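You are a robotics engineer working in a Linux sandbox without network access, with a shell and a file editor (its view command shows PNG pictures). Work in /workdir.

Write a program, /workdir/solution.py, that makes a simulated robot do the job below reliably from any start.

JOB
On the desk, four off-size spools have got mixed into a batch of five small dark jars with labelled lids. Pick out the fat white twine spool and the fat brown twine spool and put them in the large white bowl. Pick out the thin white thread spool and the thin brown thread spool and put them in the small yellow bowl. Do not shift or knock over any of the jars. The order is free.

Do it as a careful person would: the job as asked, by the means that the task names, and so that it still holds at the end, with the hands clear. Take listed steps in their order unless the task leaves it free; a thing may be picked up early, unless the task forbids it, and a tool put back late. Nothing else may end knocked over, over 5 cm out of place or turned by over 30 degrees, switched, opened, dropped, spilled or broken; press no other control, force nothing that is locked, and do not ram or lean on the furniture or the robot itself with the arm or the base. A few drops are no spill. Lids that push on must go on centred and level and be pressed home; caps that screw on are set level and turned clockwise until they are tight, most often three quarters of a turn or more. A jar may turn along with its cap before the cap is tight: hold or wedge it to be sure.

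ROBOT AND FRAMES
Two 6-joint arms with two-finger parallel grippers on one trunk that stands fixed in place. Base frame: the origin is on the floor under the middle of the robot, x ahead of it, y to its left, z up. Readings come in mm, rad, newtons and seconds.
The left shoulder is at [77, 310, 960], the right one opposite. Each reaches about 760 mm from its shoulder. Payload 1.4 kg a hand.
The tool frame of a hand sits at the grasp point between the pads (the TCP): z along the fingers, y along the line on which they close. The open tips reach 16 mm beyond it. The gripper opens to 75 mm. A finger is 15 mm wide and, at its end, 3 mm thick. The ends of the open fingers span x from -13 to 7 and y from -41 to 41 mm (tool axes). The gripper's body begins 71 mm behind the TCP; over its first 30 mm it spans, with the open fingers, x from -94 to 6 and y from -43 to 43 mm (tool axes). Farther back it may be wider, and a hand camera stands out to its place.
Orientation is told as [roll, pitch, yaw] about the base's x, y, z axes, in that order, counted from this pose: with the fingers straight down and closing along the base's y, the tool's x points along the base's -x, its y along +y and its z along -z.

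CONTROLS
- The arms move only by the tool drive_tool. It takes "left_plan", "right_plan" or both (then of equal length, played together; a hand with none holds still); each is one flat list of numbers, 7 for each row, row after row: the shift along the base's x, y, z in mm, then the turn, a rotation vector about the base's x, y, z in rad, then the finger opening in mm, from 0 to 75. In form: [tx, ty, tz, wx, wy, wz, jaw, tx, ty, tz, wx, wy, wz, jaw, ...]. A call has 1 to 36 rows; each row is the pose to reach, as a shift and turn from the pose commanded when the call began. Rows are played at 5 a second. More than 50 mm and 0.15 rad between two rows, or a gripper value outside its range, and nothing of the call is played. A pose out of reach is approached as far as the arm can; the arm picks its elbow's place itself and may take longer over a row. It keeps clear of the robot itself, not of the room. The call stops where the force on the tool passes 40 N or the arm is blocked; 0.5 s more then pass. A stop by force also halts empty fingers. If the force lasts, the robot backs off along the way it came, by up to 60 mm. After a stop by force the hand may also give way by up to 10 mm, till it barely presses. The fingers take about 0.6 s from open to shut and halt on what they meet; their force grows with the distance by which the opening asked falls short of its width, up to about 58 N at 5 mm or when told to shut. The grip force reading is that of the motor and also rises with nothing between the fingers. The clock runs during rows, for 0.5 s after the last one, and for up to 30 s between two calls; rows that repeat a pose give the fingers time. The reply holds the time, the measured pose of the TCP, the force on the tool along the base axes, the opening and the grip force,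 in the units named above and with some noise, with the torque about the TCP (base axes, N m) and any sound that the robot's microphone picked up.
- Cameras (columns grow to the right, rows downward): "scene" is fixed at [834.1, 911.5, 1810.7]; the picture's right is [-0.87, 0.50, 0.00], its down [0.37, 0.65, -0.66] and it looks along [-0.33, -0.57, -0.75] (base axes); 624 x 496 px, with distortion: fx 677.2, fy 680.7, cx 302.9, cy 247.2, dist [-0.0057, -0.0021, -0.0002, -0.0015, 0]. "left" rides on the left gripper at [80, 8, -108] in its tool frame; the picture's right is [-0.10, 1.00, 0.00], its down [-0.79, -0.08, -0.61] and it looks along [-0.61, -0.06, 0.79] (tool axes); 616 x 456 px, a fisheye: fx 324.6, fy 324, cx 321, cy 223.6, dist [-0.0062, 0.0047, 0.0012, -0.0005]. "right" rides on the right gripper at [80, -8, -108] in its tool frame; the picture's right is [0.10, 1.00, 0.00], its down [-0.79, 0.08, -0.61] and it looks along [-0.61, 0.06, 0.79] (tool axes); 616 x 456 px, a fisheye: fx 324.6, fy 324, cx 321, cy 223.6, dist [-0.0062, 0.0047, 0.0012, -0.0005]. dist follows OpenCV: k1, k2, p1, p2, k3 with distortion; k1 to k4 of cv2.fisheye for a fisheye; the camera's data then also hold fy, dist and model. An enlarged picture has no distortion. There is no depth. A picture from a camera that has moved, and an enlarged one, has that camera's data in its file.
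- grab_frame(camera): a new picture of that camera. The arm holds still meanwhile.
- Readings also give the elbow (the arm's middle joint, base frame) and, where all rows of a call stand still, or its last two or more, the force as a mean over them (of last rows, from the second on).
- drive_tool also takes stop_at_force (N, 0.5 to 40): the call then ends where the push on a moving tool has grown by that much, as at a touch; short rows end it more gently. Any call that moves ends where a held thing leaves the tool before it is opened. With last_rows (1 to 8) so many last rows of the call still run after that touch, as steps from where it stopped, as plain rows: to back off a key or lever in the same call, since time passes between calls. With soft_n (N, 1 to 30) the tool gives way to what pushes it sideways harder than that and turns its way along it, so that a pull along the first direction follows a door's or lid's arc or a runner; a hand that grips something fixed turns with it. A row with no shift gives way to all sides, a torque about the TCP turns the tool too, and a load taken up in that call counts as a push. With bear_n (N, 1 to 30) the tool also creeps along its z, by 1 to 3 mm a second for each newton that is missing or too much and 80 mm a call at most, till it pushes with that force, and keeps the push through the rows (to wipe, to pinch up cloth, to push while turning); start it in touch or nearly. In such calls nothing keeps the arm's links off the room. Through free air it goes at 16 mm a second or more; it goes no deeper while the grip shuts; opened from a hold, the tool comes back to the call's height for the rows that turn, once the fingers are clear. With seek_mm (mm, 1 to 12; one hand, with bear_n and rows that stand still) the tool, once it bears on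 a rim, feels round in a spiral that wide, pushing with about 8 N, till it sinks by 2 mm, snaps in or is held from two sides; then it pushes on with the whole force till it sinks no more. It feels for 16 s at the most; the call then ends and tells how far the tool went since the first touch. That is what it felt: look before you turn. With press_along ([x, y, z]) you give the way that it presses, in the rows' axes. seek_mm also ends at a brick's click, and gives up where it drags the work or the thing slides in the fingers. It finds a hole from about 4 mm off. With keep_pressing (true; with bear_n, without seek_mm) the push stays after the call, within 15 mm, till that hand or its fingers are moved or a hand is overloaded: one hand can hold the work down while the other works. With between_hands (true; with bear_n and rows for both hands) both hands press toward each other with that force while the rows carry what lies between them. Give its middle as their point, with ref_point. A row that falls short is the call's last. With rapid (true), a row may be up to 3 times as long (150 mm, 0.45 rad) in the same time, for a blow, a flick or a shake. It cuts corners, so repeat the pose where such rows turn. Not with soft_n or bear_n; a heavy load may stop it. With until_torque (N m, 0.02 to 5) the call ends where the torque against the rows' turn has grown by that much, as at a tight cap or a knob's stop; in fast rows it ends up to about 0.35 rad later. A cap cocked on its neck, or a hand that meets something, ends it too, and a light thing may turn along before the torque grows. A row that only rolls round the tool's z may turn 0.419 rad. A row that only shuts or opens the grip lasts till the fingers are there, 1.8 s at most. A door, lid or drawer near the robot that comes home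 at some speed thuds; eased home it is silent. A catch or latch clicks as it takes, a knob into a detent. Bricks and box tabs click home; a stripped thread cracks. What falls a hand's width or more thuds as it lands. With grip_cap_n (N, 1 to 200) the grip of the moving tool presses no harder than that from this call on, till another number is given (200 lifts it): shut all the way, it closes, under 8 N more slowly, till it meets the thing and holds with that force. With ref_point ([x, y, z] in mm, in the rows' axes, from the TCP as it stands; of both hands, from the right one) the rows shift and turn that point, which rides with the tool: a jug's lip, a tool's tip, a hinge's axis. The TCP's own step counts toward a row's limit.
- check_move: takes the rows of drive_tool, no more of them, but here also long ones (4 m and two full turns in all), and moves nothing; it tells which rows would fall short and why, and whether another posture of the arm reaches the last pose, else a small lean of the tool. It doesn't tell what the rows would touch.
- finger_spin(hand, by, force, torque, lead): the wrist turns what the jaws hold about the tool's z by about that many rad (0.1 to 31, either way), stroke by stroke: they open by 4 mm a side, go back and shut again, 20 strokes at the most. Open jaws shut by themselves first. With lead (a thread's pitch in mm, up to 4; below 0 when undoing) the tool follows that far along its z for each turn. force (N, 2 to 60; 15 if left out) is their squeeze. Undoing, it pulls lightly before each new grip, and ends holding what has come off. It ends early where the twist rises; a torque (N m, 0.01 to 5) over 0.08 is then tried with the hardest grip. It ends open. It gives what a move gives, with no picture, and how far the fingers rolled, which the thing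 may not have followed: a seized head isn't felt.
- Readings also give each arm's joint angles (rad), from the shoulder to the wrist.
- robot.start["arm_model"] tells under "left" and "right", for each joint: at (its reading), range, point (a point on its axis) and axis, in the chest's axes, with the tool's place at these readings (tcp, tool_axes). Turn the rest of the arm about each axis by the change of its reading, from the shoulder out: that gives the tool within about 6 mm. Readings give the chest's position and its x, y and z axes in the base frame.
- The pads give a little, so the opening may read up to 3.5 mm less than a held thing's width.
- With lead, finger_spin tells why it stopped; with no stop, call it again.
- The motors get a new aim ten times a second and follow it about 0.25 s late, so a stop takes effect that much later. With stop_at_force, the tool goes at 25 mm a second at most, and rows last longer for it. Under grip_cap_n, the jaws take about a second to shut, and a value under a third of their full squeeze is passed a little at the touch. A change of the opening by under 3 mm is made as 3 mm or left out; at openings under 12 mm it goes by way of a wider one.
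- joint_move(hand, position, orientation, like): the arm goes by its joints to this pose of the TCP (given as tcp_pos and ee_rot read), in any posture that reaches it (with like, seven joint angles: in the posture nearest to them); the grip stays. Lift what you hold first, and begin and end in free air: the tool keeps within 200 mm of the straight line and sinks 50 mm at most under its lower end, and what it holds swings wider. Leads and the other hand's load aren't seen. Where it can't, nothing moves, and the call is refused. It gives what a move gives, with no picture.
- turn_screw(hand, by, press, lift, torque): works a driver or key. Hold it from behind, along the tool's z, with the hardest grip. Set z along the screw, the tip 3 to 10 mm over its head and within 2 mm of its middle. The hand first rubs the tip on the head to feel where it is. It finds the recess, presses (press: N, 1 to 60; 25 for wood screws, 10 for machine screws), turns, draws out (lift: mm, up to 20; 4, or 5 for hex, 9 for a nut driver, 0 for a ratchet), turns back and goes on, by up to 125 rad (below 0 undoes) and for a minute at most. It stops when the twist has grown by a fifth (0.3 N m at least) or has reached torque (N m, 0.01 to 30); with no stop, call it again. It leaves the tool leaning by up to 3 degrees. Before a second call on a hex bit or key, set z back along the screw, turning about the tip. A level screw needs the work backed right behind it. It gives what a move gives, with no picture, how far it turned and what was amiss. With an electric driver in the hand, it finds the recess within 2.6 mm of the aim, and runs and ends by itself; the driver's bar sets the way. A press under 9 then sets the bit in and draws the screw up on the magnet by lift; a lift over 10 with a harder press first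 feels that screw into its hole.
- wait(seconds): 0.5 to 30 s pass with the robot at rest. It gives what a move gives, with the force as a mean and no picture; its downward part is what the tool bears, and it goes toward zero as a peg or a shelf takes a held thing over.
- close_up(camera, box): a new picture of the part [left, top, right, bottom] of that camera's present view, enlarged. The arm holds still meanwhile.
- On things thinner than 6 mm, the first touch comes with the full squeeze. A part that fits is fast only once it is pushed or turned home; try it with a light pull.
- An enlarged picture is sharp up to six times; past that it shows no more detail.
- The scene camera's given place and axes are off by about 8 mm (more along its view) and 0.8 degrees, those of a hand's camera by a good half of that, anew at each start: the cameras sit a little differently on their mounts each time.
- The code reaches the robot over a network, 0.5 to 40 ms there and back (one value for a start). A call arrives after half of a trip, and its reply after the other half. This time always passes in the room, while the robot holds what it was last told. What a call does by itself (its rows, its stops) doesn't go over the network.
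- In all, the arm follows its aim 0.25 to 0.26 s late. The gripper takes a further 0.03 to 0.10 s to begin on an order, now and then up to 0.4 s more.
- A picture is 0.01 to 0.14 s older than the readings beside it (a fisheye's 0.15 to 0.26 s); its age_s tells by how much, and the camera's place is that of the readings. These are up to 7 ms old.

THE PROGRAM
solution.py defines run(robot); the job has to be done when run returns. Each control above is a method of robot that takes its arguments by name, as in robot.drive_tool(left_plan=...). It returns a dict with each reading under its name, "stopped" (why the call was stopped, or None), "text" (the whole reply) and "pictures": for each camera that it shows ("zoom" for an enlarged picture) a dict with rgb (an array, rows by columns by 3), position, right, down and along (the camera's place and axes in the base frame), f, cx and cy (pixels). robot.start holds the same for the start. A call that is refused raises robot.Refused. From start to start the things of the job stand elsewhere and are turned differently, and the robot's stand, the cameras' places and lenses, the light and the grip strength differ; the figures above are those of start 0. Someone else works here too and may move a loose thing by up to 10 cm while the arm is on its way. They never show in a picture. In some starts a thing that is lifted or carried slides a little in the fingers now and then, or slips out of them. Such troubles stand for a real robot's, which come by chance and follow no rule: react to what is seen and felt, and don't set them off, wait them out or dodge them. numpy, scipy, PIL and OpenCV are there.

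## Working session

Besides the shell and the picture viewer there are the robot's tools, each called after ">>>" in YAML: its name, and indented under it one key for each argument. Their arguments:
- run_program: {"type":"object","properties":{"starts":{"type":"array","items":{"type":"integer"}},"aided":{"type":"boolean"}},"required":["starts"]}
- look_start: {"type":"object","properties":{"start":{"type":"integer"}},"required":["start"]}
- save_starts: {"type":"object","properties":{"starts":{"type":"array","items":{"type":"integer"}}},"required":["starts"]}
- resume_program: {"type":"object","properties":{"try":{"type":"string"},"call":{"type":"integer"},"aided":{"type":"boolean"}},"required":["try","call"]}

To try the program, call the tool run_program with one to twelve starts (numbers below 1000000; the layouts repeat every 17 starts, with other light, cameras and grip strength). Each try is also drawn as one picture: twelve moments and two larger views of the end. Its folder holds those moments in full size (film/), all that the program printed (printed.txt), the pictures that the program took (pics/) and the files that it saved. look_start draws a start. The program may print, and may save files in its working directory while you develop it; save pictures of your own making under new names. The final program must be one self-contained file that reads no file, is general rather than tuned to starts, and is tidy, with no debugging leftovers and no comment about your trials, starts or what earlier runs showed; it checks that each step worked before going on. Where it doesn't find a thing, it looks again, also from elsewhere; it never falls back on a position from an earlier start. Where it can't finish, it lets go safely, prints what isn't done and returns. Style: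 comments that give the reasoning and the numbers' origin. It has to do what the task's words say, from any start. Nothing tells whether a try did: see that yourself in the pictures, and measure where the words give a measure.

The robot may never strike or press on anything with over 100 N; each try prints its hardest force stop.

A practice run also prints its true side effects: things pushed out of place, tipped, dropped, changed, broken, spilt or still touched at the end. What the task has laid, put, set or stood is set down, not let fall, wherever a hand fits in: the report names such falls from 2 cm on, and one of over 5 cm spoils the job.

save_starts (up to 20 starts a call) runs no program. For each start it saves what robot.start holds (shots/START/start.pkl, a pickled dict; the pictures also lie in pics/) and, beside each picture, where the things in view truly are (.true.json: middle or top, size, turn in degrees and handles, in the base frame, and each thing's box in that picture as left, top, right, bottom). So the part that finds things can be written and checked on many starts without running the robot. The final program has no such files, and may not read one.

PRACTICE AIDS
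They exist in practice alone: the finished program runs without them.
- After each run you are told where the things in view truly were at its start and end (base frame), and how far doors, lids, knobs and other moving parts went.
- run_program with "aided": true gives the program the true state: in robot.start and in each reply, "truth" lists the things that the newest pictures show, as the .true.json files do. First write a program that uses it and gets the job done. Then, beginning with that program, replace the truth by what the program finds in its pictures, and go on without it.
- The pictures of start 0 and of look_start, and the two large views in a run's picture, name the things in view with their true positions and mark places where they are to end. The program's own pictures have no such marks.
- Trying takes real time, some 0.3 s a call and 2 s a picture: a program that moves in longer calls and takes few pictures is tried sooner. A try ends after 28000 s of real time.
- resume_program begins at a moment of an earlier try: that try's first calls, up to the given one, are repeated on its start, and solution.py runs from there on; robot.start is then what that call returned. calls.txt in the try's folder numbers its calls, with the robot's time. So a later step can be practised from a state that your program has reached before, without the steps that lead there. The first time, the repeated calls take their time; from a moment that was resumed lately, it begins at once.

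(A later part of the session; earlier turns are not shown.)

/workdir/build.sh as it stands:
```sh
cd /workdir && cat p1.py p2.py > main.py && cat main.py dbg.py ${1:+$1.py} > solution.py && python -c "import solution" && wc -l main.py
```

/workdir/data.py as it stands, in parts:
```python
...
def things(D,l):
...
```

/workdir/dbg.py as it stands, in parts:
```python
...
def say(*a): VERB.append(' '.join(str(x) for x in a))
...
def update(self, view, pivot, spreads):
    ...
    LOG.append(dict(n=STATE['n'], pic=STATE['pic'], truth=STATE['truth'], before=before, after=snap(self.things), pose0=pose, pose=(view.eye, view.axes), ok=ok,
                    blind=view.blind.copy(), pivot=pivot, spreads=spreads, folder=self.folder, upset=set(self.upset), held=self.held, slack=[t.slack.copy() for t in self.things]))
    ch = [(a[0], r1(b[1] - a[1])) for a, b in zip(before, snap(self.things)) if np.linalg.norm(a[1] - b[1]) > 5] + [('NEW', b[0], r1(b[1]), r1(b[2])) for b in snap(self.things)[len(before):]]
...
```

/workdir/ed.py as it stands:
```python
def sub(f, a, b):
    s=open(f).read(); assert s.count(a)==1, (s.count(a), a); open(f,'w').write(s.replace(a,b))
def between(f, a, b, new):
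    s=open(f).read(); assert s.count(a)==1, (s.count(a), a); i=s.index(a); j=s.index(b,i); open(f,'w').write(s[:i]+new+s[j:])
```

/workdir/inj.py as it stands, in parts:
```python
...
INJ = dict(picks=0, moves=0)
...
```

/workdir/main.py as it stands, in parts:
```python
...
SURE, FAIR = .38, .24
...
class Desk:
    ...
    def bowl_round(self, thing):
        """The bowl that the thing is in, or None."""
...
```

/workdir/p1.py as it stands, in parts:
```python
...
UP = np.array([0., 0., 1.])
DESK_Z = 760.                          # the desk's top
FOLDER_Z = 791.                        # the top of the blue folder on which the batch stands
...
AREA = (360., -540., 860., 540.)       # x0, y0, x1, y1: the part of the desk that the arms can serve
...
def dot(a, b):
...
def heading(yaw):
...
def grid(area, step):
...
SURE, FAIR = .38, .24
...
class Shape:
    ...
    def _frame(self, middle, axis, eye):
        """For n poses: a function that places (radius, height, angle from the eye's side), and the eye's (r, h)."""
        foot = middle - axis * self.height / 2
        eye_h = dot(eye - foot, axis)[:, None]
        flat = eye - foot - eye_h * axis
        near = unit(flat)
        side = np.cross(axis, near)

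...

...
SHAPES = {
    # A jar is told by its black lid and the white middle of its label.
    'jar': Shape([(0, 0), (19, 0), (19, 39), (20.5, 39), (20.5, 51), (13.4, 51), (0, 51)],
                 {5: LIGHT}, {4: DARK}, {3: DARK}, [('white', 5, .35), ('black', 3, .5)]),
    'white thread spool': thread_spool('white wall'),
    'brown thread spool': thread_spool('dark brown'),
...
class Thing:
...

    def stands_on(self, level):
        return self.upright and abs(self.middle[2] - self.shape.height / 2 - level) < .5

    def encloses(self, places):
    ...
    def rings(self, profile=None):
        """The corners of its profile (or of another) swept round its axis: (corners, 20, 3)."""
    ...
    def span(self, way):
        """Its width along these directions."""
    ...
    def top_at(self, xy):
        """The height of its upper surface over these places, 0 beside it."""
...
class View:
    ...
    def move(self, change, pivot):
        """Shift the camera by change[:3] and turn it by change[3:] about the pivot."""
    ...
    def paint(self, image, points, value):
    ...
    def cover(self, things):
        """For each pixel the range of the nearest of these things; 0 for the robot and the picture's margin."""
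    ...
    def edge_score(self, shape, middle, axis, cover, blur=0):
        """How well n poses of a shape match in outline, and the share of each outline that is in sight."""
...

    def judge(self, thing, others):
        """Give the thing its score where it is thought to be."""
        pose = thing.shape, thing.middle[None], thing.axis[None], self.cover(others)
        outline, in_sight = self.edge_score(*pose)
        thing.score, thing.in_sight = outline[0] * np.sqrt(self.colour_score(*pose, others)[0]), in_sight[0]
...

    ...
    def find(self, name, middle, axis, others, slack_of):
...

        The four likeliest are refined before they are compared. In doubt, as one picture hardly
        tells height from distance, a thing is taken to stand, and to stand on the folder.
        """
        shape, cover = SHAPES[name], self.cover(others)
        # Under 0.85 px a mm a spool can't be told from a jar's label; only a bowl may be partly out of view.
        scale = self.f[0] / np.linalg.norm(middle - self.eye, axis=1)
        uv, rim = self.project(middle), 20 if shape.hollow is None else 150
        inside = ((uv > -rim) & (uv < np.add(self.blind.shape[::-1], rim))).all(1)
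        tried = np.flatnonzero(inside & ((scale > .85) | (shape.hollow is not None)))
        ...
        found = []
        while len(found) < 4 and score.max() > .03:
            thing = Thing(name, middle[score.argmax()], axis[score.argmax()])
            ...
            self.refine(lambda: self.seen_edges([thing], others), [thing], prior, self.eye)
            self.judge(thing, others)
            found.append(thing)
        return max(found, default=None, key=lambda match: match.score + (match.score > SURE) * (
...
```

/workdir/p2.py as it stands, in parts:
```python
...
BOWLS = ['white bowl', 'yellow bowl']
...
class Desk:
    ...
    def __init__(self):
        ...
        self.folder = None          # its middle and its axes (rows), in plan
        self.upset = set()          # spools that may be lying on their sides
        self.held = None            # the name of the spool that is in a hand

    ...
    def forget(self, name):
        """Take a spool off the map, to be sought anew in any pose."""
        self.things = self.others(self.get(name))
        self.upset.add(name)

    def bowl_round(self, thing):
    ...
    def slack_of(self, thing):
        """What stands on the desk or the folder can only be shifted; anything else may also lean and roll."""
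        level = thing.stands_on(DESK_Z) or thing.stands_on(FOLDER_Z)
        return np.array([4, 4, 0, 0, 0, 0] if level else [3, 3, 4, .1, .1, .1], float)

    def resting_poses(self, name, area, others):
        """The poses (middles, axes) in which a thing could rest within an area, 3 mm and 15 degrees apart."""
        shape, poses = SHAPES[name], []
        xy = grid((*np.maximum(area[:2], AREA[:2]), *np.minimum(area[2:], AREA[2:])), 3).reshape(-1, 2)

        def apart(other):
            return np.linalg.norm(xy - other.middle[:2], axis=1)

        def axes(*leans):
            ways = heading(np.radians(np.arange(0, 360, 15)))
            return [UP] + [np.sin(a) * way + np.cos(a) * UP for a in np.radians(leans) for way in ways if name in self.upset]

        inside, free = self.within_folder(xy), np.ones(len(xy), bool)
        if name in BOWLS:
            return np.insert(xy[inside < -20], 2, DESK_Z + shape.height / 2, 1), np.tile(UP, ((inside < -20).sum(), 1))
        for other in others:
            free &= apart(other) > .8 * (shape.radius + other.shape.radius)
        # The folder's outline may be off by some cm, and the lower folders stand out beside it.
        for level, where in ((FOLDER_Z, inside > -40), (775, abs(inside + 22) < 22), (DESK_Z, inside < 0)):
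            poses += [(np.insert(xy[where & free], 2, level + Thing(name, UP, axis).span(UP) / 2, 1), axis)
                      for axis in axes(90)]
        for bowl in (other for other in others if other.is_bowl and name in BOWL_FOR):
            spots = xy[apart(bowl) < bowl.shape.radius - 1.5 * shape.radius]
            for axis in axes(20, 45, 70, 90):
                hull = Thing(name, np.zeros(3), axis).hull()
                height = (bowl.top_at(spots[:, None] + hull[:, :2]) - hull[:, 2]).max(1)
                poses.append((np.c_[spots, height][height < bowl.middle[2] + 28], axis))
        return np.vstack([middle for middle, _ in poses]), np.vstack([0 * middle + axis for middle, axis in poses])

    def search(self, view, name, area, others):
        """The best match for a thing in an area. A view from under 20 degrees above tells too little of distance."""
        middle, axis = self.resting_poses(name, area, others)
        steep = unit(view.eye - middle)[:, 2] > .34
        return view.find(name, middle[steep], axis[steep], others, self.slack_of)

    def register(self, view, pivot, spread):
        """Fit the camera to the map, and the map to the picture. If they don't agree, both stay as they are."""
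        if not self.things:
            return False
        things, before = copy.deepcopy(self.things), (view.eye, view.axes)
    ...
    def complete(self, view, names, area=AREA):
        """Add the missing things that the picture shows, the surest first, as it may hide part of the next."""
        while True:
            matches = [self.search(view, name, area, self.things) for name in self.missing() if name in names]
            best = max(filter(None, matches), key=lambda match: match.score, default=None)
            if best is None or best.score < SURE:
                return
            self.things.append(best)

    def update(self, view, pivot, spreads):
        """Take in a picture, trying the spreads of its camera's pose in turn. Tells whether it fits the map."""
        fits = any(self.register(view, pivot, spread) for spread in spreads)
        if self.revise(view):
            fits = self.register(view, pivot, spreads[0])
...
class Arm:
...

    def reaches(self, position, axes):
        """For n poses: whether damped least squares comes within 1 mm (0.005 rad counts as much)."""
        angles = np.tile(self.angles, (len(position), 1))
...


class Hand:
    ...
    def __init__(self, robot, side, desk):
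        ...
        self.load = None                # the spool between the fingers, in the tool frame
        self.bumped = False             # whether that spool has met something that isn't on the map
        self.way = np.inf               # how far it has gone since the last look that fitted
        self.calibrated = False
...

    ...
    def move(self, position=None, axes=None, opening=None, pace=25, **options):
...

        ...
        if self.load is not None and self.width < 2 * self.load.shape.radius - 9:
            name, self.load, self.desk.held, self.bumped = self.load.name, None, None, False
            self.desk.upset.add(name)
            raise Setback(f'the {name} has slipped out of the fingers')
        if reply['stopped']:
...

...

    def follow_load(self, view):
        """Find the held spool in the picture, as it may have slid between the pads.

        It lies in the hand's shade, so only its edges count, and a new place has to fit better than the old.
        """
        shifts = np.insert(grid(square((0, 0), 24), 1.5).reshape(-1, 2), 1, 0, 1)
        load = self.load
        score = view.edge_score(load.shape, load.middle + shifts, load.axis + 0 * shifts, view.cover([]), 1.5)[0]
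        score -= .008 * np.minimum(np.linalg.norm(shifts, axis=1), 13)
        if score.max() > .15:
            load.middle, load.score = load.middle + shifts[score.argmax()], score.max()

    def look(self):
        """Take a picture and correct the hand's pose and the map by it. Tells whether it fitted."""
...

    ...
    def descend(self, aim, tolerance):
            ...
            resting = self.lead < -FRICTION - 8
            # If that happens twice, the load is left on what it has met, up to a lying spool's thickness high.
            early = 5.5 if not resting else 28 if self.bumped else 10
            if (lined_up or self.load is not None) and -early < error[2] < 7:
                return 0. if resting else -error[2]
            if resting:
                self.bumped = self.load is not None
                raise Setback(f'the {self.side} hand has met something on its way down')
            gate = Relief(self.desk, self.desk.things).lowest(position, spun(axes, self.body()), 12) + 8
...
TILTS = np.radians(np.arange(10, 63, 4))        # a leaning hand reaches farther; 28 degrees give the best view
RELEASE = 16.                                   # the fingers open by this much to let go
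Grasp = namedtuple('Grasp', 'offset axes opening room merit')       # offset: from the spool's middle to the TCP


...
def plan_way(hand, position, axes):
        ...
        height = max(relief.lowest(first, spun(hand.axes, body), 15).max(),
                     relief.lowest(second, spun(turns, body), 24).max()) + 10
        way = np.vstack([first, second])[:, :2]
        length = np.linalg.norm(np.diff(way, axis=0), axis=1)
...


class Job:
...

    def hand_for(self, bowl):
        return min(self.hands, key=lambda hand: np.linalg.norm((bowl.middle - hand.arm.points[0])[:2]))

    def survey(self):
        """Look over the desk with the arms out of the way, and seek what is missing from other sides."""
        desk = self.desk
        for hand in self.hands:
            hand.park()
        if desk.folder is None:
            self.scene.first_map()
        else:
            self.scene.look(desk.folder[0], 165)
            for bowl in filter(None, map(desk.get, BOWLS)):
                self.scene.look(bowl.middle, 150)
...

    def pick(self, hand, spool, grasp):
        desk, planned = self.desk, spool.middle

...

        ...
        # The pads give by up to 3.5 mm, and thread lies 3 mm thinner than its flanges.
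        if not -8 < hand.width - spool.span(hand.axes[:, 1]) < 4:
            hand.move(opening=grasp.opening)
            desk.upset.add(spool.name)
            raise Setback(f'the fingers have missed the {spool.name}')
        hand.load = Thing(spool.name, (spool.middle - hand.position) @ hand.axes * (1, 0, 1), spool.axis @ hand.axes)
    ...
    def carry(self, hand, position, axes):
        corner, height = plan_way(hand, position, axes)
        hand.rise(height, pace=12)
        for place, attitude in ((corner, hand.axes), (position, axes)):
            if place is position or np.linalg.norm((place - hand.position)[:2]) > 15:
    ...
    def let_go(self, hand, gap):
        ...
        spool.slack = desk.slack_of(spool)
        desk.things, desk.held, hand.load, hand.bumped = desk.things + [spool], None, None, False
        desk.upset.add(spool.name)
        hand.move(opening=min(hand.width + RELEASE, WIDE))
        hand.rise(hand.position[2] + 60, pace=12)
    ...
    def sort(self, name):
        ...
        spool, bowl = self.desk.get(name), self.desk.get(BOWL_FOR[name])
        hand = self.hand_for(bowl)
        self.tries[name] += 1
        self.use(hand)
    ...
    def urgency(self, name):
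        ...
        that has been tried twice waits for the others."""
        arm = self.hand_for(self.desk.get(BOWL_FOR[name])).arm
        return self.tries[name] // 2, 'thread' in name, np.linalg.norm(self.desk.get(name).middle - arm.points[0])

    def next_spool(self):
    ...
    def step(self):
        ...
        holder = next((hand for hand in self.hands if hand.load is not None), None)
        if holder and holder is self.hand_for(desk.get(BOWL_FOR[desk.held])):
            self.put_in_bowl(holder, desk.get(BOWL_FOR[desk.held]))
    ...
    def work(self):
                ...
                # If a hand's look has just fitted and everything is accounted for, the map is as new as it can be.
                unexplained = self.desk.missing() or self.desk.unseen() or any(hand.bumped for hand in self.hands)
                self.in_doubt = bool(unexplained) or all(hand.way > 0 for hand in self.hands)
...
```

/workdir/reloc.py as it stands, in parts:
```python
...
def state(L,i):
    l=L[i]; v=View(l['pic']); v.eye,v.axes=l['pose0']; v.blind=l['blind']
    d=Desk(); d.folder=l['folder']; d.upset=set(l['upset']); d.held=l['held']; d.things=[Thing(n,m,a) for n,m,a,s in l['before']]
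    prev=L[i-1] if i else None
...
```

View /workdir/tmp/m.png

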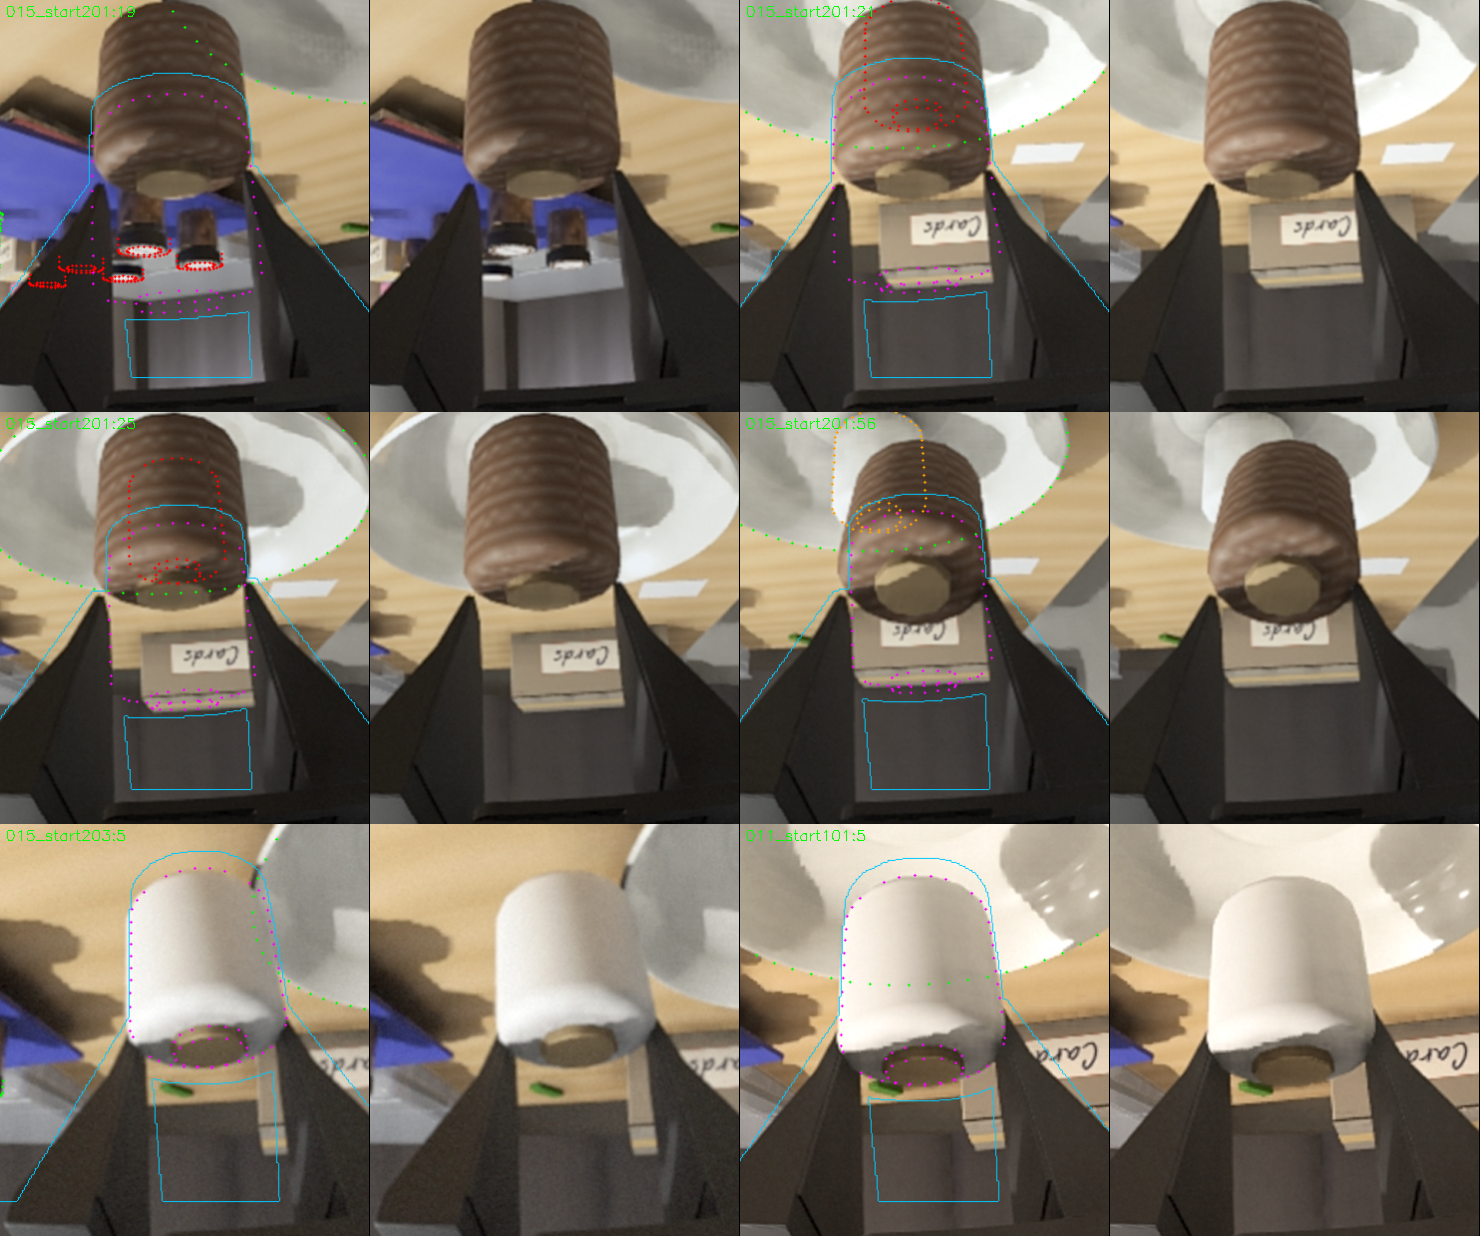

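```bash
cd /workdir
cp p1.py tmp/p1_before016.py; cp p2.py tmp/p2_before016.py; cat > e2.py <<'E'
from ed import *
# the end that is nearer to the eye is the top
sub('p1.py','''        """For n poses: a function that places (radius, height, angle from the eye's side), and the eye's (r, h)."""
        foot =''','''        """For n poses: a function that places (radius, height, angle from the eye's side), and the eye's (r, h).

        A spool's ends are alike, so the one that is nearer to the eye is taken as its top.
        """
        axis = np.where(dot(eye - middle, axis)[:, None] < 0, -axis, axis)
        foot =''')
sub('p1.py','''        The four likeliest are refined before they are compared. In doubt, as one picture hardly
        tells height from distance, a thing is taken to stand, and to stand on the folder.''','''        The likeliest are refined before they are compared: four, or ten where lying poses are among them.
        In doubt, as one picture hardly tells height from distance, a thing is taken to stand, and on the folder.''')
sub('p1.py','''        while len(found) < 4 and score.max() > .03:''','''        while len(found) < (4 if (axis[:, 2] == 1).all() else 10) and score.max() > .03:''')

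sub('p2.py','''        self.upset = set()          # spools that may be lying on their sides
''','''        self.upset = {}             # spools that may be lying on their sides, and where each was last known to be
        self.roll = 150.            # how far from there a lying one is sought
''')
sub('p2.py','''        self.things = self.others(self.get(name))
        self.upset.add(name)
''','''        self.upset[name] = self.get(name).middle
        self.things = self.others(self.get(name))
''')
between('p2.py','''    def resting_poses(self''','''    def search(self''','''    def resting_poses(self, name, area, others):
        """The poses (middles, axes) in which a thing could rest within an area, 3 mm and 12 degrees apart."""
        shape, poses = SHAPES[name], []
        xy = grid((*np.maximum(area[:2], AREA[:2]), *np.minimum(area[2:], AREA[2:])), 3).reshape(-1, 2)
        inside = self.within_folder(xy)
        if name in BOWLS:
            return np.insert(xy[inside < -20], 2, DESK_Z + shape.height / 2, 1), np.tile(UP, ((inside < -20).sum(), 1))

        def apart(place):
            return np.linalg.norm(xy - place[:2], axis=1)

        def attitudes(*leans):
            """Each axis with the places where it counts. Far from where it was lost, a lying match is mere chance."""
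            yield UP, True
            for lean in np.radians(leans) if name in self.upset else ():
                near = apart(self.upset[name]) < self.roll
                for way in heading(np.radians(np.arange(0, 360 if lean < np.pi / 2 else 180, 12))):
                    yield np.sin(lean) * way + np.cos(lean) * UP, near

        bowls, free = [other for other in others if other.is_bowl], True
        for bowl in bowls:
            free &= apart(bowl.middle) > .8 * (shape.radius + bowl.shape.radius)
        # The folder's outline may be off by some cm, and the lower folders stand out beside it.
        for level, where in ((FOLDER_Z, inside > -40), (775, abs(inside + 22) < 22), (DESK_Z, inside < 0)):
            poses += [(np.insert(xy[where & free & near], 2, level + Thing(name, UP, axis).span(UP) / 2, 1), axis)
                      for axis, near in attitudes(90)]
        for bowl in bowls if name in BOWL_FOR else ():
            within = apart(bowl.middle) < bowl.shape.radius - 1.5 * shape.radius
            for axis, near in attitudes(20, 45, 70, 90):
                spots, hull = xy[within & near], Thing(name, np.zeros(3), axis).hull()
                height = (bowl.top_at(spots[:, None] + hull[:, :2]) - hull[:, 2]).max(1)
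                poses.append((np.c_[spots, height][height < bowl.middle[2] + 28], axis))
        middle, axis = np.vstack([pose[0] for pose in poses]), np.vstack([0 * pose[0] + pose[1] for pose in poses])
        for other in set(others) - set(bowls):
            free = np.linalg.norm(middle - other.middle, axis=1) > .8 * (shape.radius + other.shape.radius)
            middle, axis = middle[free], axis[free]
        return middle, axis

''')
sub('p2.py','''        self.bumped = False             # whether that spool has met something that isn't on the map
''','''        self.bumps = 0                  # how often that spool has met something that isn't on the map
''')
sub('p2.py','''            name, self.load, self.desk.held, self.bumped = self.load.name, None, None, False
            self.desk.upset.add(name)
''','''            name, self.load, self.desk.held, self.bumps = self.load.name, None, None, 0
            self.desk.upset[name] = self.position
''')
between('p2.py','''    def follow_load(self''','''    def look(self):''','''    def follow_load(self, view):
        """Find the held spool in the picture, as its weight may have drawn it down between the pads.

        It lies in the hand's shade, so only its edges count, and a new place has to fit better than the old.
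        """
        load, slides = self.load, np.arange(-6., 45.)
        places = load.middle - np.outer(slides, UP @ self.axes)
        score = view.edge_score(load.shape, places, load.axis + 0 * places, view.cover([]), 1.5)[0]
        score -= .006 * np.minimum(abs(slides), 13)
        if score.max() > .12:
            load.middle, load.score = places[score.argmax()], score.max()

''')
sub('p2.py','''            # If that happens twice, the load is left on what it has met, up to a lying spool's thickness high.
            early = 5.5 if not resting else 28 if self.bumped else 10
''','''            # If that happens again, the load is left on what it has met, which may be a lying spool (27 mm).
            early = 10 + 18 * self.bumps if resting else 5.5
''')
sub('p2.py','''                self.bumped = self.load is not None
''','''                self.bumps += self.load is not None
''')
sub('p2.py','''hand.load, hand.bumped = desk.things + [spool], None, None, False
        desk.upset.add(spool.name)
''','''hand.load, hand.bumps = desk.things + [spool], None, None, 0
        desk.upset[spool.name] = spool.middle
''')
sub('p2.py','''any(hand.bumped for''','''any(hand.bumps for''')
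sub('p2.py','''RELEASE = 16.                                   # the fingers open by this much to let go
''','''RELEASE = 16.                                   # the fingers open by this much to let go
HEADROOM = 26.                                  # under a carried spool, which may slide 15 mm between two looks
''')
sub('p2.py','''24).max()) + 10
''','''24).max()) + HEADROOM
''')
between('p2.py','''        else:
            self.scene.look(desk.folder[0], 165)''','''    def pick(self''','''        else:
            for place in lost():
                self.scene.look(place, 150)
            self.scene.look(desk.folder[0], 165)
            for bowl in filter(None, map(desk.get, BOWLS)):
                self.scene.look(bowl.middle, 150)
        for middle in grid(AREA, 270).reshape(-1, 2) + 130:
            if desk.missing():
                self.scene.look(middle, 165)
        # A hand sees best what lies right under it.
        outlooks = []
        for place in lost():
            arm = self.hand_for(place).arm
            distance = np.linalg.norm((place - arm.points[0])[:2])
            outlooks += [(self.hand_for(place), arm.bearing(place), np.clip(distance, 380, 520))]
        outlooks += [(hand, hand.sign * yaw, distance) for hand in self.hands
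                     for yaw, distance in ((-.6, 440), (.1, 400), (-.9, 400), (-.3, 400))]
        for hand, yaw, distance in outlooks:
            if desk.held is None and (desk.missing() or desk.unseen()):
                self.use(hand)
                hand.overlook(yaw, distance)
                hand.look()
        for name in set(desk.missing()) & set(BOWL_FOR):        # the next survey goes further
            desk.upset.setdefault(name, desk.folder[0])
            desk.roll = 300.
        self.in_doubt = False

''')
sub('p2.py','''        desk = self.desk
        for hand in self.hands:
            hand.park()
        if desk.folder is None:''','''        desk = self.desk

        def lost():
            return [desk.upset[name] for name in desk.missing() + desk.unseen() if name in desk.upset]

        for hand in self.hands:
            hand.park()
        if desk.folder is None:''')
sub('p2.py','''desk.upset.setdefault(name, desk.folder[0])''','''desk.upset.setdefault(name, np.r_[desk.folder[0], FOLDER_Z])''')
sub('p2.py','''    def hand_for(self, bowl):
        return min(self.hands, key=lambda hand: np.linalg.norm((bowl.middle - hand.arm.points[0])[:2]))
''','''    def hand_near(self, place):
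        return min(self.hands, key=lambda hand: hand.arm.distance(place))
''')
sub('p2.py','''    def reaches(self, position, axes):
        """For n poses: whether damped''','''    def distance(self, position):
        return np.linalg.norm((position - self.points[0])[:2])

    def reaches(self, position, axes):
        """For n poses: whether damped''')
sub('p2.py','''        for place in lost():
            arm = self.hand_for(place).arm
            distance = np.linalg.norm((place - arm.points[0])[:2])
            outlooks += [(self.hand_for(place), arm.bearing(place), np.clip(distance, 380, 520))]
''','''        for place in lost():
            hand = self.hand_near(place)
            outlooks.append((hand, hand.arm.bearing(place), np.clip(hand.arm.distance(place), 380, 500)))
''')
sub('p2.py','''        hand = self.hand_for(bowl)
''','''        hand = self.hand_near(bowl.middle)
''')
sub('p2.py','''        arm = self.hand_for(self.desk.get(BOWL_FOR[name])).arm
        return self.tries[name] // 2, 'thread' in name, np.linalg.norm(self.desk.get(name).middle - arm.points[0])
''','''        arm = self.hand_near(self.desk.get(BOWL_FOR[name]).middle).arm
        return self.tries[name] // 2, 'thread' in name, arm.distance(self.desk.get(name).middle)
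''')
sub('p2.py','''holder is self.hand_for(desk.get(BOWL_FOR[desk.held])):''','''holder is self.hand_near(desk.get(BOWL_FOR[desk.held]).middle):''')
sub('p2.py','''        if not -8 < hand.width - spool.span(hand.axes[:, 1]) < 4:
            hand.move(opening=grasp.opening)
            desk.upset.add(spool.name)
''','''        size = spool.shape.height if abs(spool.axis @ hand.axes[:, 1]) > .7 else 2 * spool.shape.radius
        if not -8 < hand.width - size < 4:
            hand.move(opening=grasp.opening)
            desk.upset[spool.name] = spool.middle
''')
sub('p2.py','''        corner, height = plan_way(hand, position, axes)
        hand.rise(height, pace=12)
''','''        """Lift the spool, see how it hangs now, and take it over the given pose."""
        hand.rise(plan_way(hand, position, axes)[1], pace=12)
        hand.look()
        corner, height = plan_way(hand, position, axes)
        hand.rise(height, pace=12)
''')
sub('dbg.py','upset=set(self.upset)','upset=dict(self.upset), roll=self.roll')
sub('reloc.py',"d.upset=set(l['upset'])","d.upset=l['upset'] if isinstance(l['upset'],dict) else {n:next((m for k,m,a,s in l['before'] if k==n),np.r_[l['folder'][0],791]) for n in l['upset']}; d.roll=l.get('roll',150)")
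E
python e2.py && ./build.sh inj && cat > t25.py <<'E'
from reloc import *
def case(run,ids,name,place):
    L=pickle.load(open(f'runs/{run}/looks.pkl','rb'))
    for i in ids:
        d,v,l=state(L,i); d.things=[t for t in d.things if t.name!=name]; d.upset[name]=np.array(place,float)
        ok=any(d.register(v,l['pivot'],s) for s in l['spreads']); t0=time.process_time()
        m=d.search(v,name,AREA,d.things)
        print(run,i,l.get('side','scene'),ok,name,m and (m.middle.round().tolist(),m.axis.round(2).tolist(),round(float(m.score),2),round(float(m.in_sight),2)),f'{time.process_time()-t0:.0f}s')
case('015_start206',[5,6,7,8,24],'white twine spool',(504,58,857))
case('015_start205',[54,55,57,58],'white twine spool',(470,98,857))
case('015_start203',[42,44,45,46,56,57],'white thread spool',(518,-285,857))
case('014_start115',[34,41,46],'brown thread spool',(461,-238,800))
E
python t25.py
```

```text
1318 main.py
015_start206 5 scene True white twine spool ([454.0, 80.0, 785.0], [-0.91, 0.41, 0.02], 0.53, 1.0) 7s
015_start206 6 scene True white twine spool ([454.0, 80.0, 785.0], [-0.91, 0.41, 0.03], 0.52, 1.0) 7s
015_start206 7 scene True white twine spool ([476.0, -26.0, 815.0], [-0.12, 0.99, 0.0], 0.2, 0.37) 2s
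015_start206 8 left True white twine spool ([453.0, 76.0, 784.0], [-0.92, 0.4, 0.0], 0.51, 1.0) 4s
015_start206 24 scene True white twine spool ([453.0, 79.0, 784.0], [-0.91, 0.41, 0.02], 0.54, 1.0) 6s
015_start205 54 scene True white twine spool ([424.0, 120.0, 784.0], [-0.9, 0.45, -0.01], 0.58, 1.0) 7s
015_start205 55 scene True white twine spool ([422.0, 120.0, 784.0], [-0.9, 0.44, -0.0], 0.59, 1.0) 7s
015_start205 57 left True white twine spool ([421.0, 120.0, 785.0], [-0.89, 0.45, -0.01], 0.46, 0.43) 4s
015_start205 58 left True white twine spool ([422.0, 120.0, 784.0], [-0.88, 0.47, 0.0], 0.55, 1.0) 5s
015_start203 42 scene True white thread spool ([520.0, -329.0, 794.0], [-0.07, -0.72, 0.69], 0.37, 0.56) 5s
015_start203 44 scene True white thread spool ([521.0, -328.0, 793.0], [-0.08, -0.74, 0.67], 0.34, 0.71) 4s
015_start203 45 scene True white thread spool ([522.0, -325.0, 795.0], [-0.08, -0.74, 0.66], 0.31, 0.71) 5s
015_start203 46 scene True white thread spool ([523.0, -323.0, 796.0], [-0.08, -0.74, 0.67], 0.3, 0.7) 5s
015_start203 56 left True white thread spool ([447.0, 233.0, 786.0], [0.0, 0.0, 1.0], 0.1, 0.09) 1s
015_start203 57 left True white thread spool ([595.0, 331.0, 793.0], [-0.01, -0.02, 1.0], 0.25, 1.0) 1s
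014_start115 34 right True brown thread spool ([442.0, -241.0, 782.0], [0.94, 0.33, -0.05], 0.62, 1.0) 3s
014_start115 41 right True brown thread spool ([467.0, -237.0, 795.0], [0.3, -0.05, 0.95], 0.31, 0.81) 3s
014_start115 46 right True brown thread spool ([451.0, -264.0, 791.0], [-0.92, -0.15, 0.37], 0.29, 0.87) 3s
```

```bash
cd /workdir && cat > t26.py <<'E'
from reloc import *
import sys
rng=np.random.default_rng(int(sys.argv[1])); res=[]
for f in sorted(glob.glob('runs/01[01]*/looks.pkl'))[int(sys.argv[1])::2]:
    L=pickle.load(open(f,'rb'))
    ids=[i for i,l in enumerate(L) if 'side' not in l][-3:]+[i for i,l in enumerate(L) if l.get('side') and l['position'][2]>940][:2]
    for i in ids:
        d,v,l=state(L,i)
        if not any(d.register(v,l['pivot'],s) for s in l['spreads']) or d.missing(): continue
        for name in BOWL_FOR:
            if rng.random()<.4: continue
            b=d.get(BOWL_FOR[name]).middle; start=np.r_[d.folder[0]-(130,0),800]; u=rng.random()
            d.upset={name:start+u*(b-start)}; d.roll=150 if rng.random()<.6 else 300
            m=d.search(v,name,AREA,d.things)
            if m:
                res.append(m.score)
                if m.score>.33: print(f.split('/')[1],i,l.get('side','scene'),name,d.roll,m.middle.round(),m.axis.round(2),round(m.score,2),round(m.in_sight,2),'in bowl' if d.bowl_round(m) else '',flush=True)
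print(len(res),np.percentile(res,[50,90,95,99]).round(2))
E
(OMP_NUM_THREADS=1 python t26.py 0 > tmp/fp0.txt & OMP_NUM_THREADS=1 python t26.py 1 > tmp/fp1.txt; wait); cat tmp/fp0.txt tmp/fp1.txt
```

```text
010_start1 63 scene white thread spool 300 [ 581. -226.  810.] [0.01 0.   1.  ] 0.45 0.59 in bowl
010_start1 63 scene brown thread spool 300 [ 581. -226.  810.] [0.01 0.   1.  ] 0.45 0.59 in bowl
010_start1 64 scene white twine spool 300 [363. 251. 784.] [ 1.   -0.   -0.04] 0.39 0.78 
010_start11 45 scene brown twine spool 300 [ 450. -138.  815.] [ 0.99  0.13 -0.01] 0.37 0.53 
010_start11 45 scene brown thread spool 150 [ 566. -341.  807.] [-0.01  0.    1.  ] 0.44 0.66 in bowl
010_start11 47 scene brown thread spool 150 [ 566. -342.  806.] [-0.01  0.01  1.  ] 0.47 0.71 in bowl
010_start11 23 right brown twine spool 300 [405.  -8. 785.] [ 1.   -0.01  0.03] 0.34 1.0 
010_start11 23 right brown thread spool 300 [ 596. -373.  798.] [-0.62  0.31  0.72] 0.35 1.0 in bowl
010_start4 50 scene brown thread spool 150 [ 573. -273.  814.] [ 0.08 -0.01  1.  ] 0.59 0.86 in bowl
010_start4 25 right white thread spool 300 [ 574. -295.  795.] [-0.68  0.31  0.67] 0.46 1.0 in bowl
010_start6 51 scene white twine spool 300 [702.  66. 814.] [-0.85  0.53  0.03] 0.33 0.75 
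010_start6 51 scene white thread spool 150 [ 538. -263.  811.] [0.27 0.66 0.7 ] 0.37 0.7 in bowl
010_start6 51 scene brown thread spool 300 [ 538. -263.  811.] [0.27 0.66 0.7 ] 0.37 0.7 in bowl
010_start6 53 scene white twine spool 300 [ 375. -142.  784.] [-0.82  0.58  0.01] 0.34 0.52 
010_start6 53 scene brown thread spool 300 [ 552. -285.  806.] [ 0.01 -0.    1.  ] 0.49 0.8 in bowl
010_start6 27 right brown thread spool 150 [ 545. -293.  793.] [-0.57  0.43  0.7 ] 0.42 1.0 in bowl
010_start8 60 scene brown thread spool 150 [ 567. -294.  808.] [-0.01 -0.02  1.  ] 0.54 0.81 in bowl
010_start8 32 right white thread spool 150 [ 561. -318.  795.] [-0.23  0.72  0.66] 0.35 1.0 in bowl
011_start101 49 scene brown thread spool 300 [ 548. -265.  806.] [0.1  0.94 0.32] 0.34 0.63 in bowl
011_start101 51 scene white thread spool 150 [ 548. -263.  812.] [ 0. -0.  1.] 0.53 0.77 in bowl
011_start101 24 right brown twine spool 300 [371. -34. 784.] [1.   0.01 0.02] 0.34 0.76 
011_start101 24 right white thread spool 300 [ 572. -285.  793.] [-0.57  0.43  0.7 ] 0.35 1.0 in bowl
011_start101 24 right brown thread spool 300 [ 576. -295.  794.] [-0.46  0.51  0.73] 0.38 1.0 in bowl
011_start103 47 scene white thread spool 150 [ 676. -214.  773.] [-0.21  0.98 -0.05] 0.4 0.69 
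011_start103 22 right white thread spool 300 [ 581. -248.  793.] [-0.58  0.38  0.72] 0.43 1.0 in bowl
011_start105 49 scene brown thread spool 300 [ 540. -303.  812.] [-0.02  0.    1.  ] 0.56 0.83 in bowl
011_start15 55 scene white thread spool 150 [ 570. -213.  813.] [-0.26  0.9   0.34] 0.33 0.97 in bowl
011_start15 55 scene brown thread spool 300 [ 594. -209.  811.] [ 0.09 -0.27  0.96] 0.37 0.77 in bowl
011_start15 57 scene white thread spool 300 [ 570. -215.  812.] [-0.27  0.91  0.33] 0.38 1.0 in bowl
011_start15 57 scene brown thread spool 300 [ 569. -211.  809.] [ 0.05 -0.27  0.96] 0.35 0.83 in bowl
011_start15 0 left white twine spool 300 [370.  49. 784.] [ 1.   -0.01  0.03] 0.38 0.63 
011_start15 22 right brown thread spool 300 [ 603. -229.  795.] [-0.7   0.13  0.7 ] 0.38 1.0 in bowl
116 [0.27 0.41 0.46 0.56]
010_start10 50 scene brown thread spool 150 [ 487. -347.  802.] [-0.11 -0.25  0.96] 0.41 0.8 in bowl
010_start10 24 right brown twine spool 300 [373. -77. 784.] [1.   0.01 0.03] 0.36 0.63 
010_start2 67 scene white thread spool 300 [ 551. -310.  804.] [-0.    0.01  1.  ] 0.51 0.76 in bowl
010_start2 68 scene brown twine spool 300 [529. 435. 785.] [ 0.02  1.   -0.01] 0.36 1.0 
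010_start2 69 scene white thread spool 300 [ 551. -310.  804.] [-0.01  0.01  1.  ] 0.52 0.76 in bowl
010_start5 66 scene white twine spool 300 [445. -95. 816.] [ 1.   -0.03  0.02] 0.34 0.53 
010_start5 68 scene white thread spool 300 [ 554. -383.  812.] [-0.1   0.95  0.31] 0.39 1.0 in bowl
010_start5 21 right brown thread spool 150 [ 588. -400.  796.] [-0.58  0.39  0.71] 0.38 1.0 in bowl
010_start7 49 scene white twine spool 300 [ 466. -143.  815.] [0.99 0.13 0.01] 0.38 0.57 
010_start7 0 left brown thread spool 300 [514. 132. 800.] [-0.35  0.06  0.94] 0.34 1.0 in bowl
010_start7 25 right brown thread spool 300 [ 554. -372.  793.] [-0.34  0.67  0.66] 0.42 1.0 in bowl
010_start9 46 scene brown thread spool 300 [ 541. -271.  810.] [-0.2  -0.19  0.96] 0.4 0.84 in bowl
010_start9 23 right white thread spool 300 [ 531. -277.  792.] [-0.57  0.4   0.72] 0.36 1.0 in bowl
010_start9 23 right brown thread spool 300 [ 531. -276.  793.] [-0.57  0.4   0.72] 0.37 1.0 in bowl
011_start102 46 scene white twine spool 300 [443. -64. 784.] [ 1.   -0.03 -0.03] 0.35 0.52 
011_start102 46 scene brown thread spool 300 [ 529. -268.  803.] [-0.01  0.69  0.72] 0.38 0.76 in bowl
011_start104 68 scene white thread spool 300 [ 569. -297.  806.] [-0.18 -0.26  0.95] 0.38 0.8 in bowl
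011_start14 47 scene white thread spool 300 [ 476. -309.  813.] [ 0.45 -0.52  0.72] 0.33 1.0 in bowl
011_start14 23 right white thread spool 300 [ 522. -300.  795.] [-0.2   0.7   0.69] 0.38 1.0 in bowl
011_start14 23 right brown thread spool 150 [ 522. -288.  796.] [-0.61  0.44  0.66] 0.34 1.0 in bowl
011_start16 46 scene brown thread spool 150 [ 569. -265.  805.] [-0.12 -0.3   0.95] 0.42 0.67 in bowl
011_start16 22 right white thread spool 150 [ 569. -277.  793.] [-0.51  0.46  0.73] 0.44 1.0 in bowl
011_start16 22 right brown thread spool 300 [ 569. -277.  793.] [-0.51  0.46  0.73] 0.44 1.0 in bowl
93 [0.25 0.38 0.42 0.51]
```

```bash
cd /workdir && cat > e3.py <<'E'
from ed import *
sub('p1.py','''    def judge(self, thing, others):
        """Give the thing its score where it is thought to be."""
        pose = thing.shape, thing.middle[None], thing.axis[None], self.cover(others)
''','''    def judge(self, thing, others, cover=None):
        """Give the thing its score where it is thought to be."""
        pose = thing.shape, thing.middle[None], thing.axis[None], self.cover(others) if cover is None else cover
''')
sub('p1.py','''        shape, cover = SHAPES[name], self.cover(others)
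''','''        shape, cover = SHAPES[name], self.cover(others)
        for other in others:        # a top that is plainly another's can't be this one's too
            if other.score > SURE and not other.is_bowl:
                self.paint(cover, other.rings([(other.shape.profile[-2, 0] + 2, other.shape.height)]), 0)
''')
sub('p1.py','''            self.judge(thing, others)
            found''','''            self.judge(thing, others, cover)
            found''')
sub('p1.py','''    def stands_on(self, level):
        return self.upright and abs(self.middle[2] - self.shape.height / 2 - level) < .5
''','''    def stands_on(self, *levels):
        return self.upright and any(abs(self.middle[2] - self.shape.height / 2 - level) < .5 for level in levels)
''')
sub('p2.py','''        level = thing.stands_on(DESK_Z) or thing.stands_on(FOLDER_Z)
        return np.array([4, 4, 0, 0, 0, 0] if level else [3, 3, 4, .1, .1, .1], float)
''','''        return np.array([4, 4, 0, 0, 0, 0] if thing.stands_on(DESK_Z, FOLDER_Z) else [3, 3, 4, .1, .1, .1], float)
''')
sub('p2.py','''        """Add the missing things that the picture shows, the surest first, as it may hide part of the next."""
        while True:
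            matches = [self.search(view, name, area, self.things) for name in self.missing() if name in names]
            best = max(filter(None, matches), key=lambda match: match.score, default=None)
            if best is None or best.score < SURE:
                return
            self.things.append(best)
''','''        """Add the missing things that the picture shows, the surest first, as it may hide part of the next.

        A pose that is free to lean finds better chance likenesses, so it has to score higher.
        """
        while True:
            matches = [self.search(view, name, area, self.things) for name in self.missing() if name in names]
            matches = [match for match in matches
                       if match and match.score > SURE + .1 * (not match.stands_on(DESK_Z, FOLDER_Z))]
            if not matches:
                return
            self.things.append(max(matches, key=lambda match: match.score))
''')
sub('t26.py',"""            b=d.get(""","""            for t in d.things: v.judge(t,d.others(t))
            b=d.get(""")
sub('t26.py',"m.score>.33","m.score>.42")
sub('t25.py',"t0=time.process_time()","t0=time.process_time(); [v.judge(t,d.others(t)) for t in d.things]")
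E
python e3.py && ./build.sh inj && (OMP_NUM_THREADS=1 python t26.py 0 > tmp/fp0.txt & OMP_NUM_THREADS=1 python t26.py 1 > tmp/fp1.txt; wait); cat tmp/fp0.txt tmp/fp1.txt
```

```text
1324 main.py
010_start1 63 scene white thread spool 300 [ 581. -226.  810.] [0.01 0.   1.  ] 0.46 0.54 in bowl
010_start1 63 scene brown thread spool 300 [ 581. -226.  810.] [0.01 0.   1.  ] 0.46 0.54 in bowl
010_start4 25 right white thread spool 300 [ 574. -295.  795.] [-0.68  0.31  0.67] 0.46 1.0 in bowl
010_start8 60 scene brown thread spool 150 [ 567. -294.  808.] [-0.01 -0.02  1.  ] 0.54 0.81 in bowl
011_start101 51 scene white thread spool 150 [ 548. -263.  812.] [ 0. -0.  1.] 0.53 0.77 in bowl
011_start103 22 right white thread spool 300 [ 581. -248.  793.] [-0.58  0.38  0.72] 0.43 1.0 in bowl
116 [0.27 0.38 0.42 0.52]
010_start7 25 right brown thread spool 300 [ 554. -372.  793.] [-0.34  0.67  0.66] 0.42 1.0 in bowl
011_start16 22 right white thread spool 150 [ 569. -277.  793.] [-0.51  0.46  0.73] 0.44 1.0 in bowl
011_start16 22 right brown thread spool 300 [ 569. -277.  793.] [-0.51  0.46  0.73] 0.44 1.0 in bowl
93 [0.25 0.37 0.38 0.44]
```

```bash
cd /workdir && (OMP_NUM_THREADS=1 python t25.py > tmp/a.txt 2>&1 & OMP_NUM_THREADS=1 python fm.py '01[01]*' > tmp/b.txt 2>&1; wait); cat tmp/a.txt tmp/b.txt
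```

```text
015_start206 5 scene True white twine spool ([454.0, 80.0, 785.0], [-0.91, 0.41, 0.02], 0.53, 1.0) 7s
015_start206 6 scene True white twine spool ([454.0, 80.0, 785.0], [-0.91, 0.41, 0.03], 0.52, 1.0) 7s
015_start206 7 scene True white twine spool ([476.0, -26.0, 815.0], [-0.12, 0.99, 0.0], 0.2, 0.37) 2s
015_start206 8 left True white twine spool ([453.0, 76.0, 784.0], [-0.92, 0.4, 0.0], 0.51, 1.0) 3s
015_start206 24 scene True white twine spool ([453.0, 79.0, 784.0], [-0.91, 0.41, 0.02], 0.54, 1.0) 7s
015_start205 54 scene True white twine spool ([424.0, 120.0, 784.0], [-0.9, 0.45, -0.01], 0.58, 1.0) 7s
015_start205 55 scene True white twine spool ([422.0, 120.0, 784.0], [-0.9, 0.44, -0.0], 0.59, 1.0) 6s
015_start205 57 left True white twine spool ([421.0, 120.0, 785.0], [-0.89, 0.45, -0.01], 0.46, 0.43) 4s
015_start205 58 left True white twine spool ([422.0, 120.0, 784.0], [-0.88, 0.47, 0.0], 0.55, 1.0) 5s
015_start203 42 scene True white thread spool ([520.0, -329.0, 794.0], [-0.07, -0.72, 0.69], 0.37, 0.56) 5s
015_start203 44 scene True white thread spool ([521.0, -328.0, 793.0], [-0.08, -0.74, 0.67], 0.34, 0.71) 5s
015_start203 45 scene True white thread spool ([522.0, -325.0, 795.0], [-0.08, -0.74, 0.66], 0.31, 0.71) 4s
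015_start203 46 scene True white thread spool ([523.0, -323.0, 796.0], [-0.08, -0.74, 0.67], 0.3, 0.7) 4s
015_start203 56 left True white thread spool ([447.0, 233.0, 786.0], [0.0, 0.0, 1.0], 0.1, 0.09) 1s
015_start203 57 left True white thread spool ([595.0, 331.0, 793.0], [-0.01, -0.02, 1.0], 0.25, 1.0) 1s
014_start115 34 right True brown thread spool ([442.0, -241.0, 782.0], [0.94, 0.33, -0.05], 0.62, 1.0) 3s
014_start115 41 right True brown thread spool ([467.0, -237.0, 795.0], [0.3, -0.05, 0.95], 0.31, 0.81) 3s
014_start115 46 right True brown thread spool ([451.0, -264.0, 791.0], [-0.92, -0.15, 0.37], 0.29, 0.87) 3s
010_start1 scale 1.55 yb65 wbo55 wtw71 btw63 wth60 j55 j57 j55 bth54 j52 j48 []
010_start10 scale 1.15 yb78 wbo77 j81 j77 wtw69 btw67 bth60 j59 wth51 j48 j48 []
010_start11 scale 1.47 yb66 wbo55 bth60 wth59 wtw58 btw56 j52 j52 j50 j45 j41 []
010_start2 scale 1.21 wbo80 yb75 wtw68 btw64 j61 j59 bth54 j52 j52 wth51 j51 []
010_start4 scale 1.17 yb75 wbo74 wtw69 btw67 j62 j61 j51 bth50 j49 wth51 j49 []
010_start5 scale 1.51 wbo60 yb58 wtw64 bth63 btw62 wth57 j54 j54 j50 j47 j40 []
010_start6 scale 1.17 yb76 wbo68 j80 wtw72 btw69 j66 j62 j57 bth57 wth55 j47 []
010_start7 scale 1.52 wbo67 yb66 wtw66 btw63 bth59 j59 j55 j53 j52 wth53 j50 []
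010_start8 scale 1.09 yb50 wbo42 j70 j65 j63 wtw56 j54 j48 bth47 wth47 btw46 []
010_start9 scale 1.36 yb68 wbo63 j76 j71 wtw70 btw67 j58 j58 bth56 j54 wth51 []
011_start101 scale 1.45 yb75 wbo73 wtw75 j72 j64 btw61 wth56 j55 j52 bth50 j50 []
011_start102 scale 1.63 yb72 wbo72 wtw70 j62 j55 wth54 j53 btw51 j50 j50 bth50 []
011_start103 scale 1.44 yb71 wbo42 bth60 wtw59 wth59 j54 j53 j53 j49 j49 btw44 []
011_start104 scale 1.30 wbo76 yb66 j78 j74 wtw72 j69 j65 j59 btw48 wth47 [('brown thread spool', ([683.0, -96.0, 817.0], 0.19))]
011_start105 scale 1.16 yb81 wbo80 j78 j77 j77 wtw70 btw62 j56 wth54 bth52 j49 []
011_start14 scale 1.18 yb72 wbo57 j80 j79 btw65 wtw69 bth64 j63 wth59 j58 j55 []
011_start15 scale 1.33 wbo82 yb75 wtw77 btw74 j64 bth61 j60 j57 j57 j54 wth50 []
011_start16 scale 1.15 yb81 wbo77 j81 j77 j72 wtw72 btw63 j59 bth57 j52 wth51 []
```

```bash
cd /workdir && python - <<'E'
from ed import *
sub('p1.py',"""        for other in others:        # a top that is plainly another's can't be this one's too
            if other.score > SURE and not other.is_bowl:""","""        for other in others:        # a top that has been matched to another can't be this one's too
            if other.score > FAIR and not other.is_bowl:""")
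E
./build.sh inj
cat > t27.py <<'E'
from reloc import *
for run,i,name in (('010_start8',60,'brown thread spool'),('011_start101',51,'white thread spool'),('010_start1',63,'brown thread spool')):
    L=pickle.load(open(f'runs/{run}/looks.pkl','rb')); d,v,l=state(L,i); any(d.register(v,l['pivot'],s) for s in l['spreads'])
    for t in d.things: v.judge(t,d.others(t))
    d.upset={name:d.get('yellow bowl').middle}; m=d.search(v,name,AREA,d.things)
    print(run,[(t.name[:8],round(t.score,2)) for t in d.things if 'thread' in t.name],m.middle.round(),round(m.score,2))
E
python t27.py; grep -n "hand_for\|bumped\|upset\.add\|upset\.update" main.py dbg.py inj.py
```

```text
1324 main.py
010_start8 [('brown th', np.float64(-0.01)), ('white th', np.float64(-0.02))] [ 567. -294.  808.] 0.54
011_start101 [('brown th', np.float64(0.12)), ('white th', np.float64(0.03))] [ 548. -263.  812.] 0.53
010_start1 [('white th', np.float64(0.28)), ('brown th', np.float64(0.41))] [ 581. -226.  810.] 0.43
```

```bash
cd /workdir && cat >> inj.py <<'E'
_pg2 = plan_grasp
def plan_grasp(hand, spool, bowl):
    if 'relay' not in INJ:
        k = int(abs(sum(hand.robot.start['right_tcp_pos'])) * 10) % 8
        INJ['relay'] = (list(BOWL_FOR) + [None] * 4)[k]; print('RELAY', INJ['relay'])
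    if bowl is not None and spool.name == INJ['relay']:
        INJ['relay'] = None; say('RELAY', spool.name)
        return None
    return _pg2(hand, spool, bowl)
E
./build.sh inj
```

```text
1324 main.py
```

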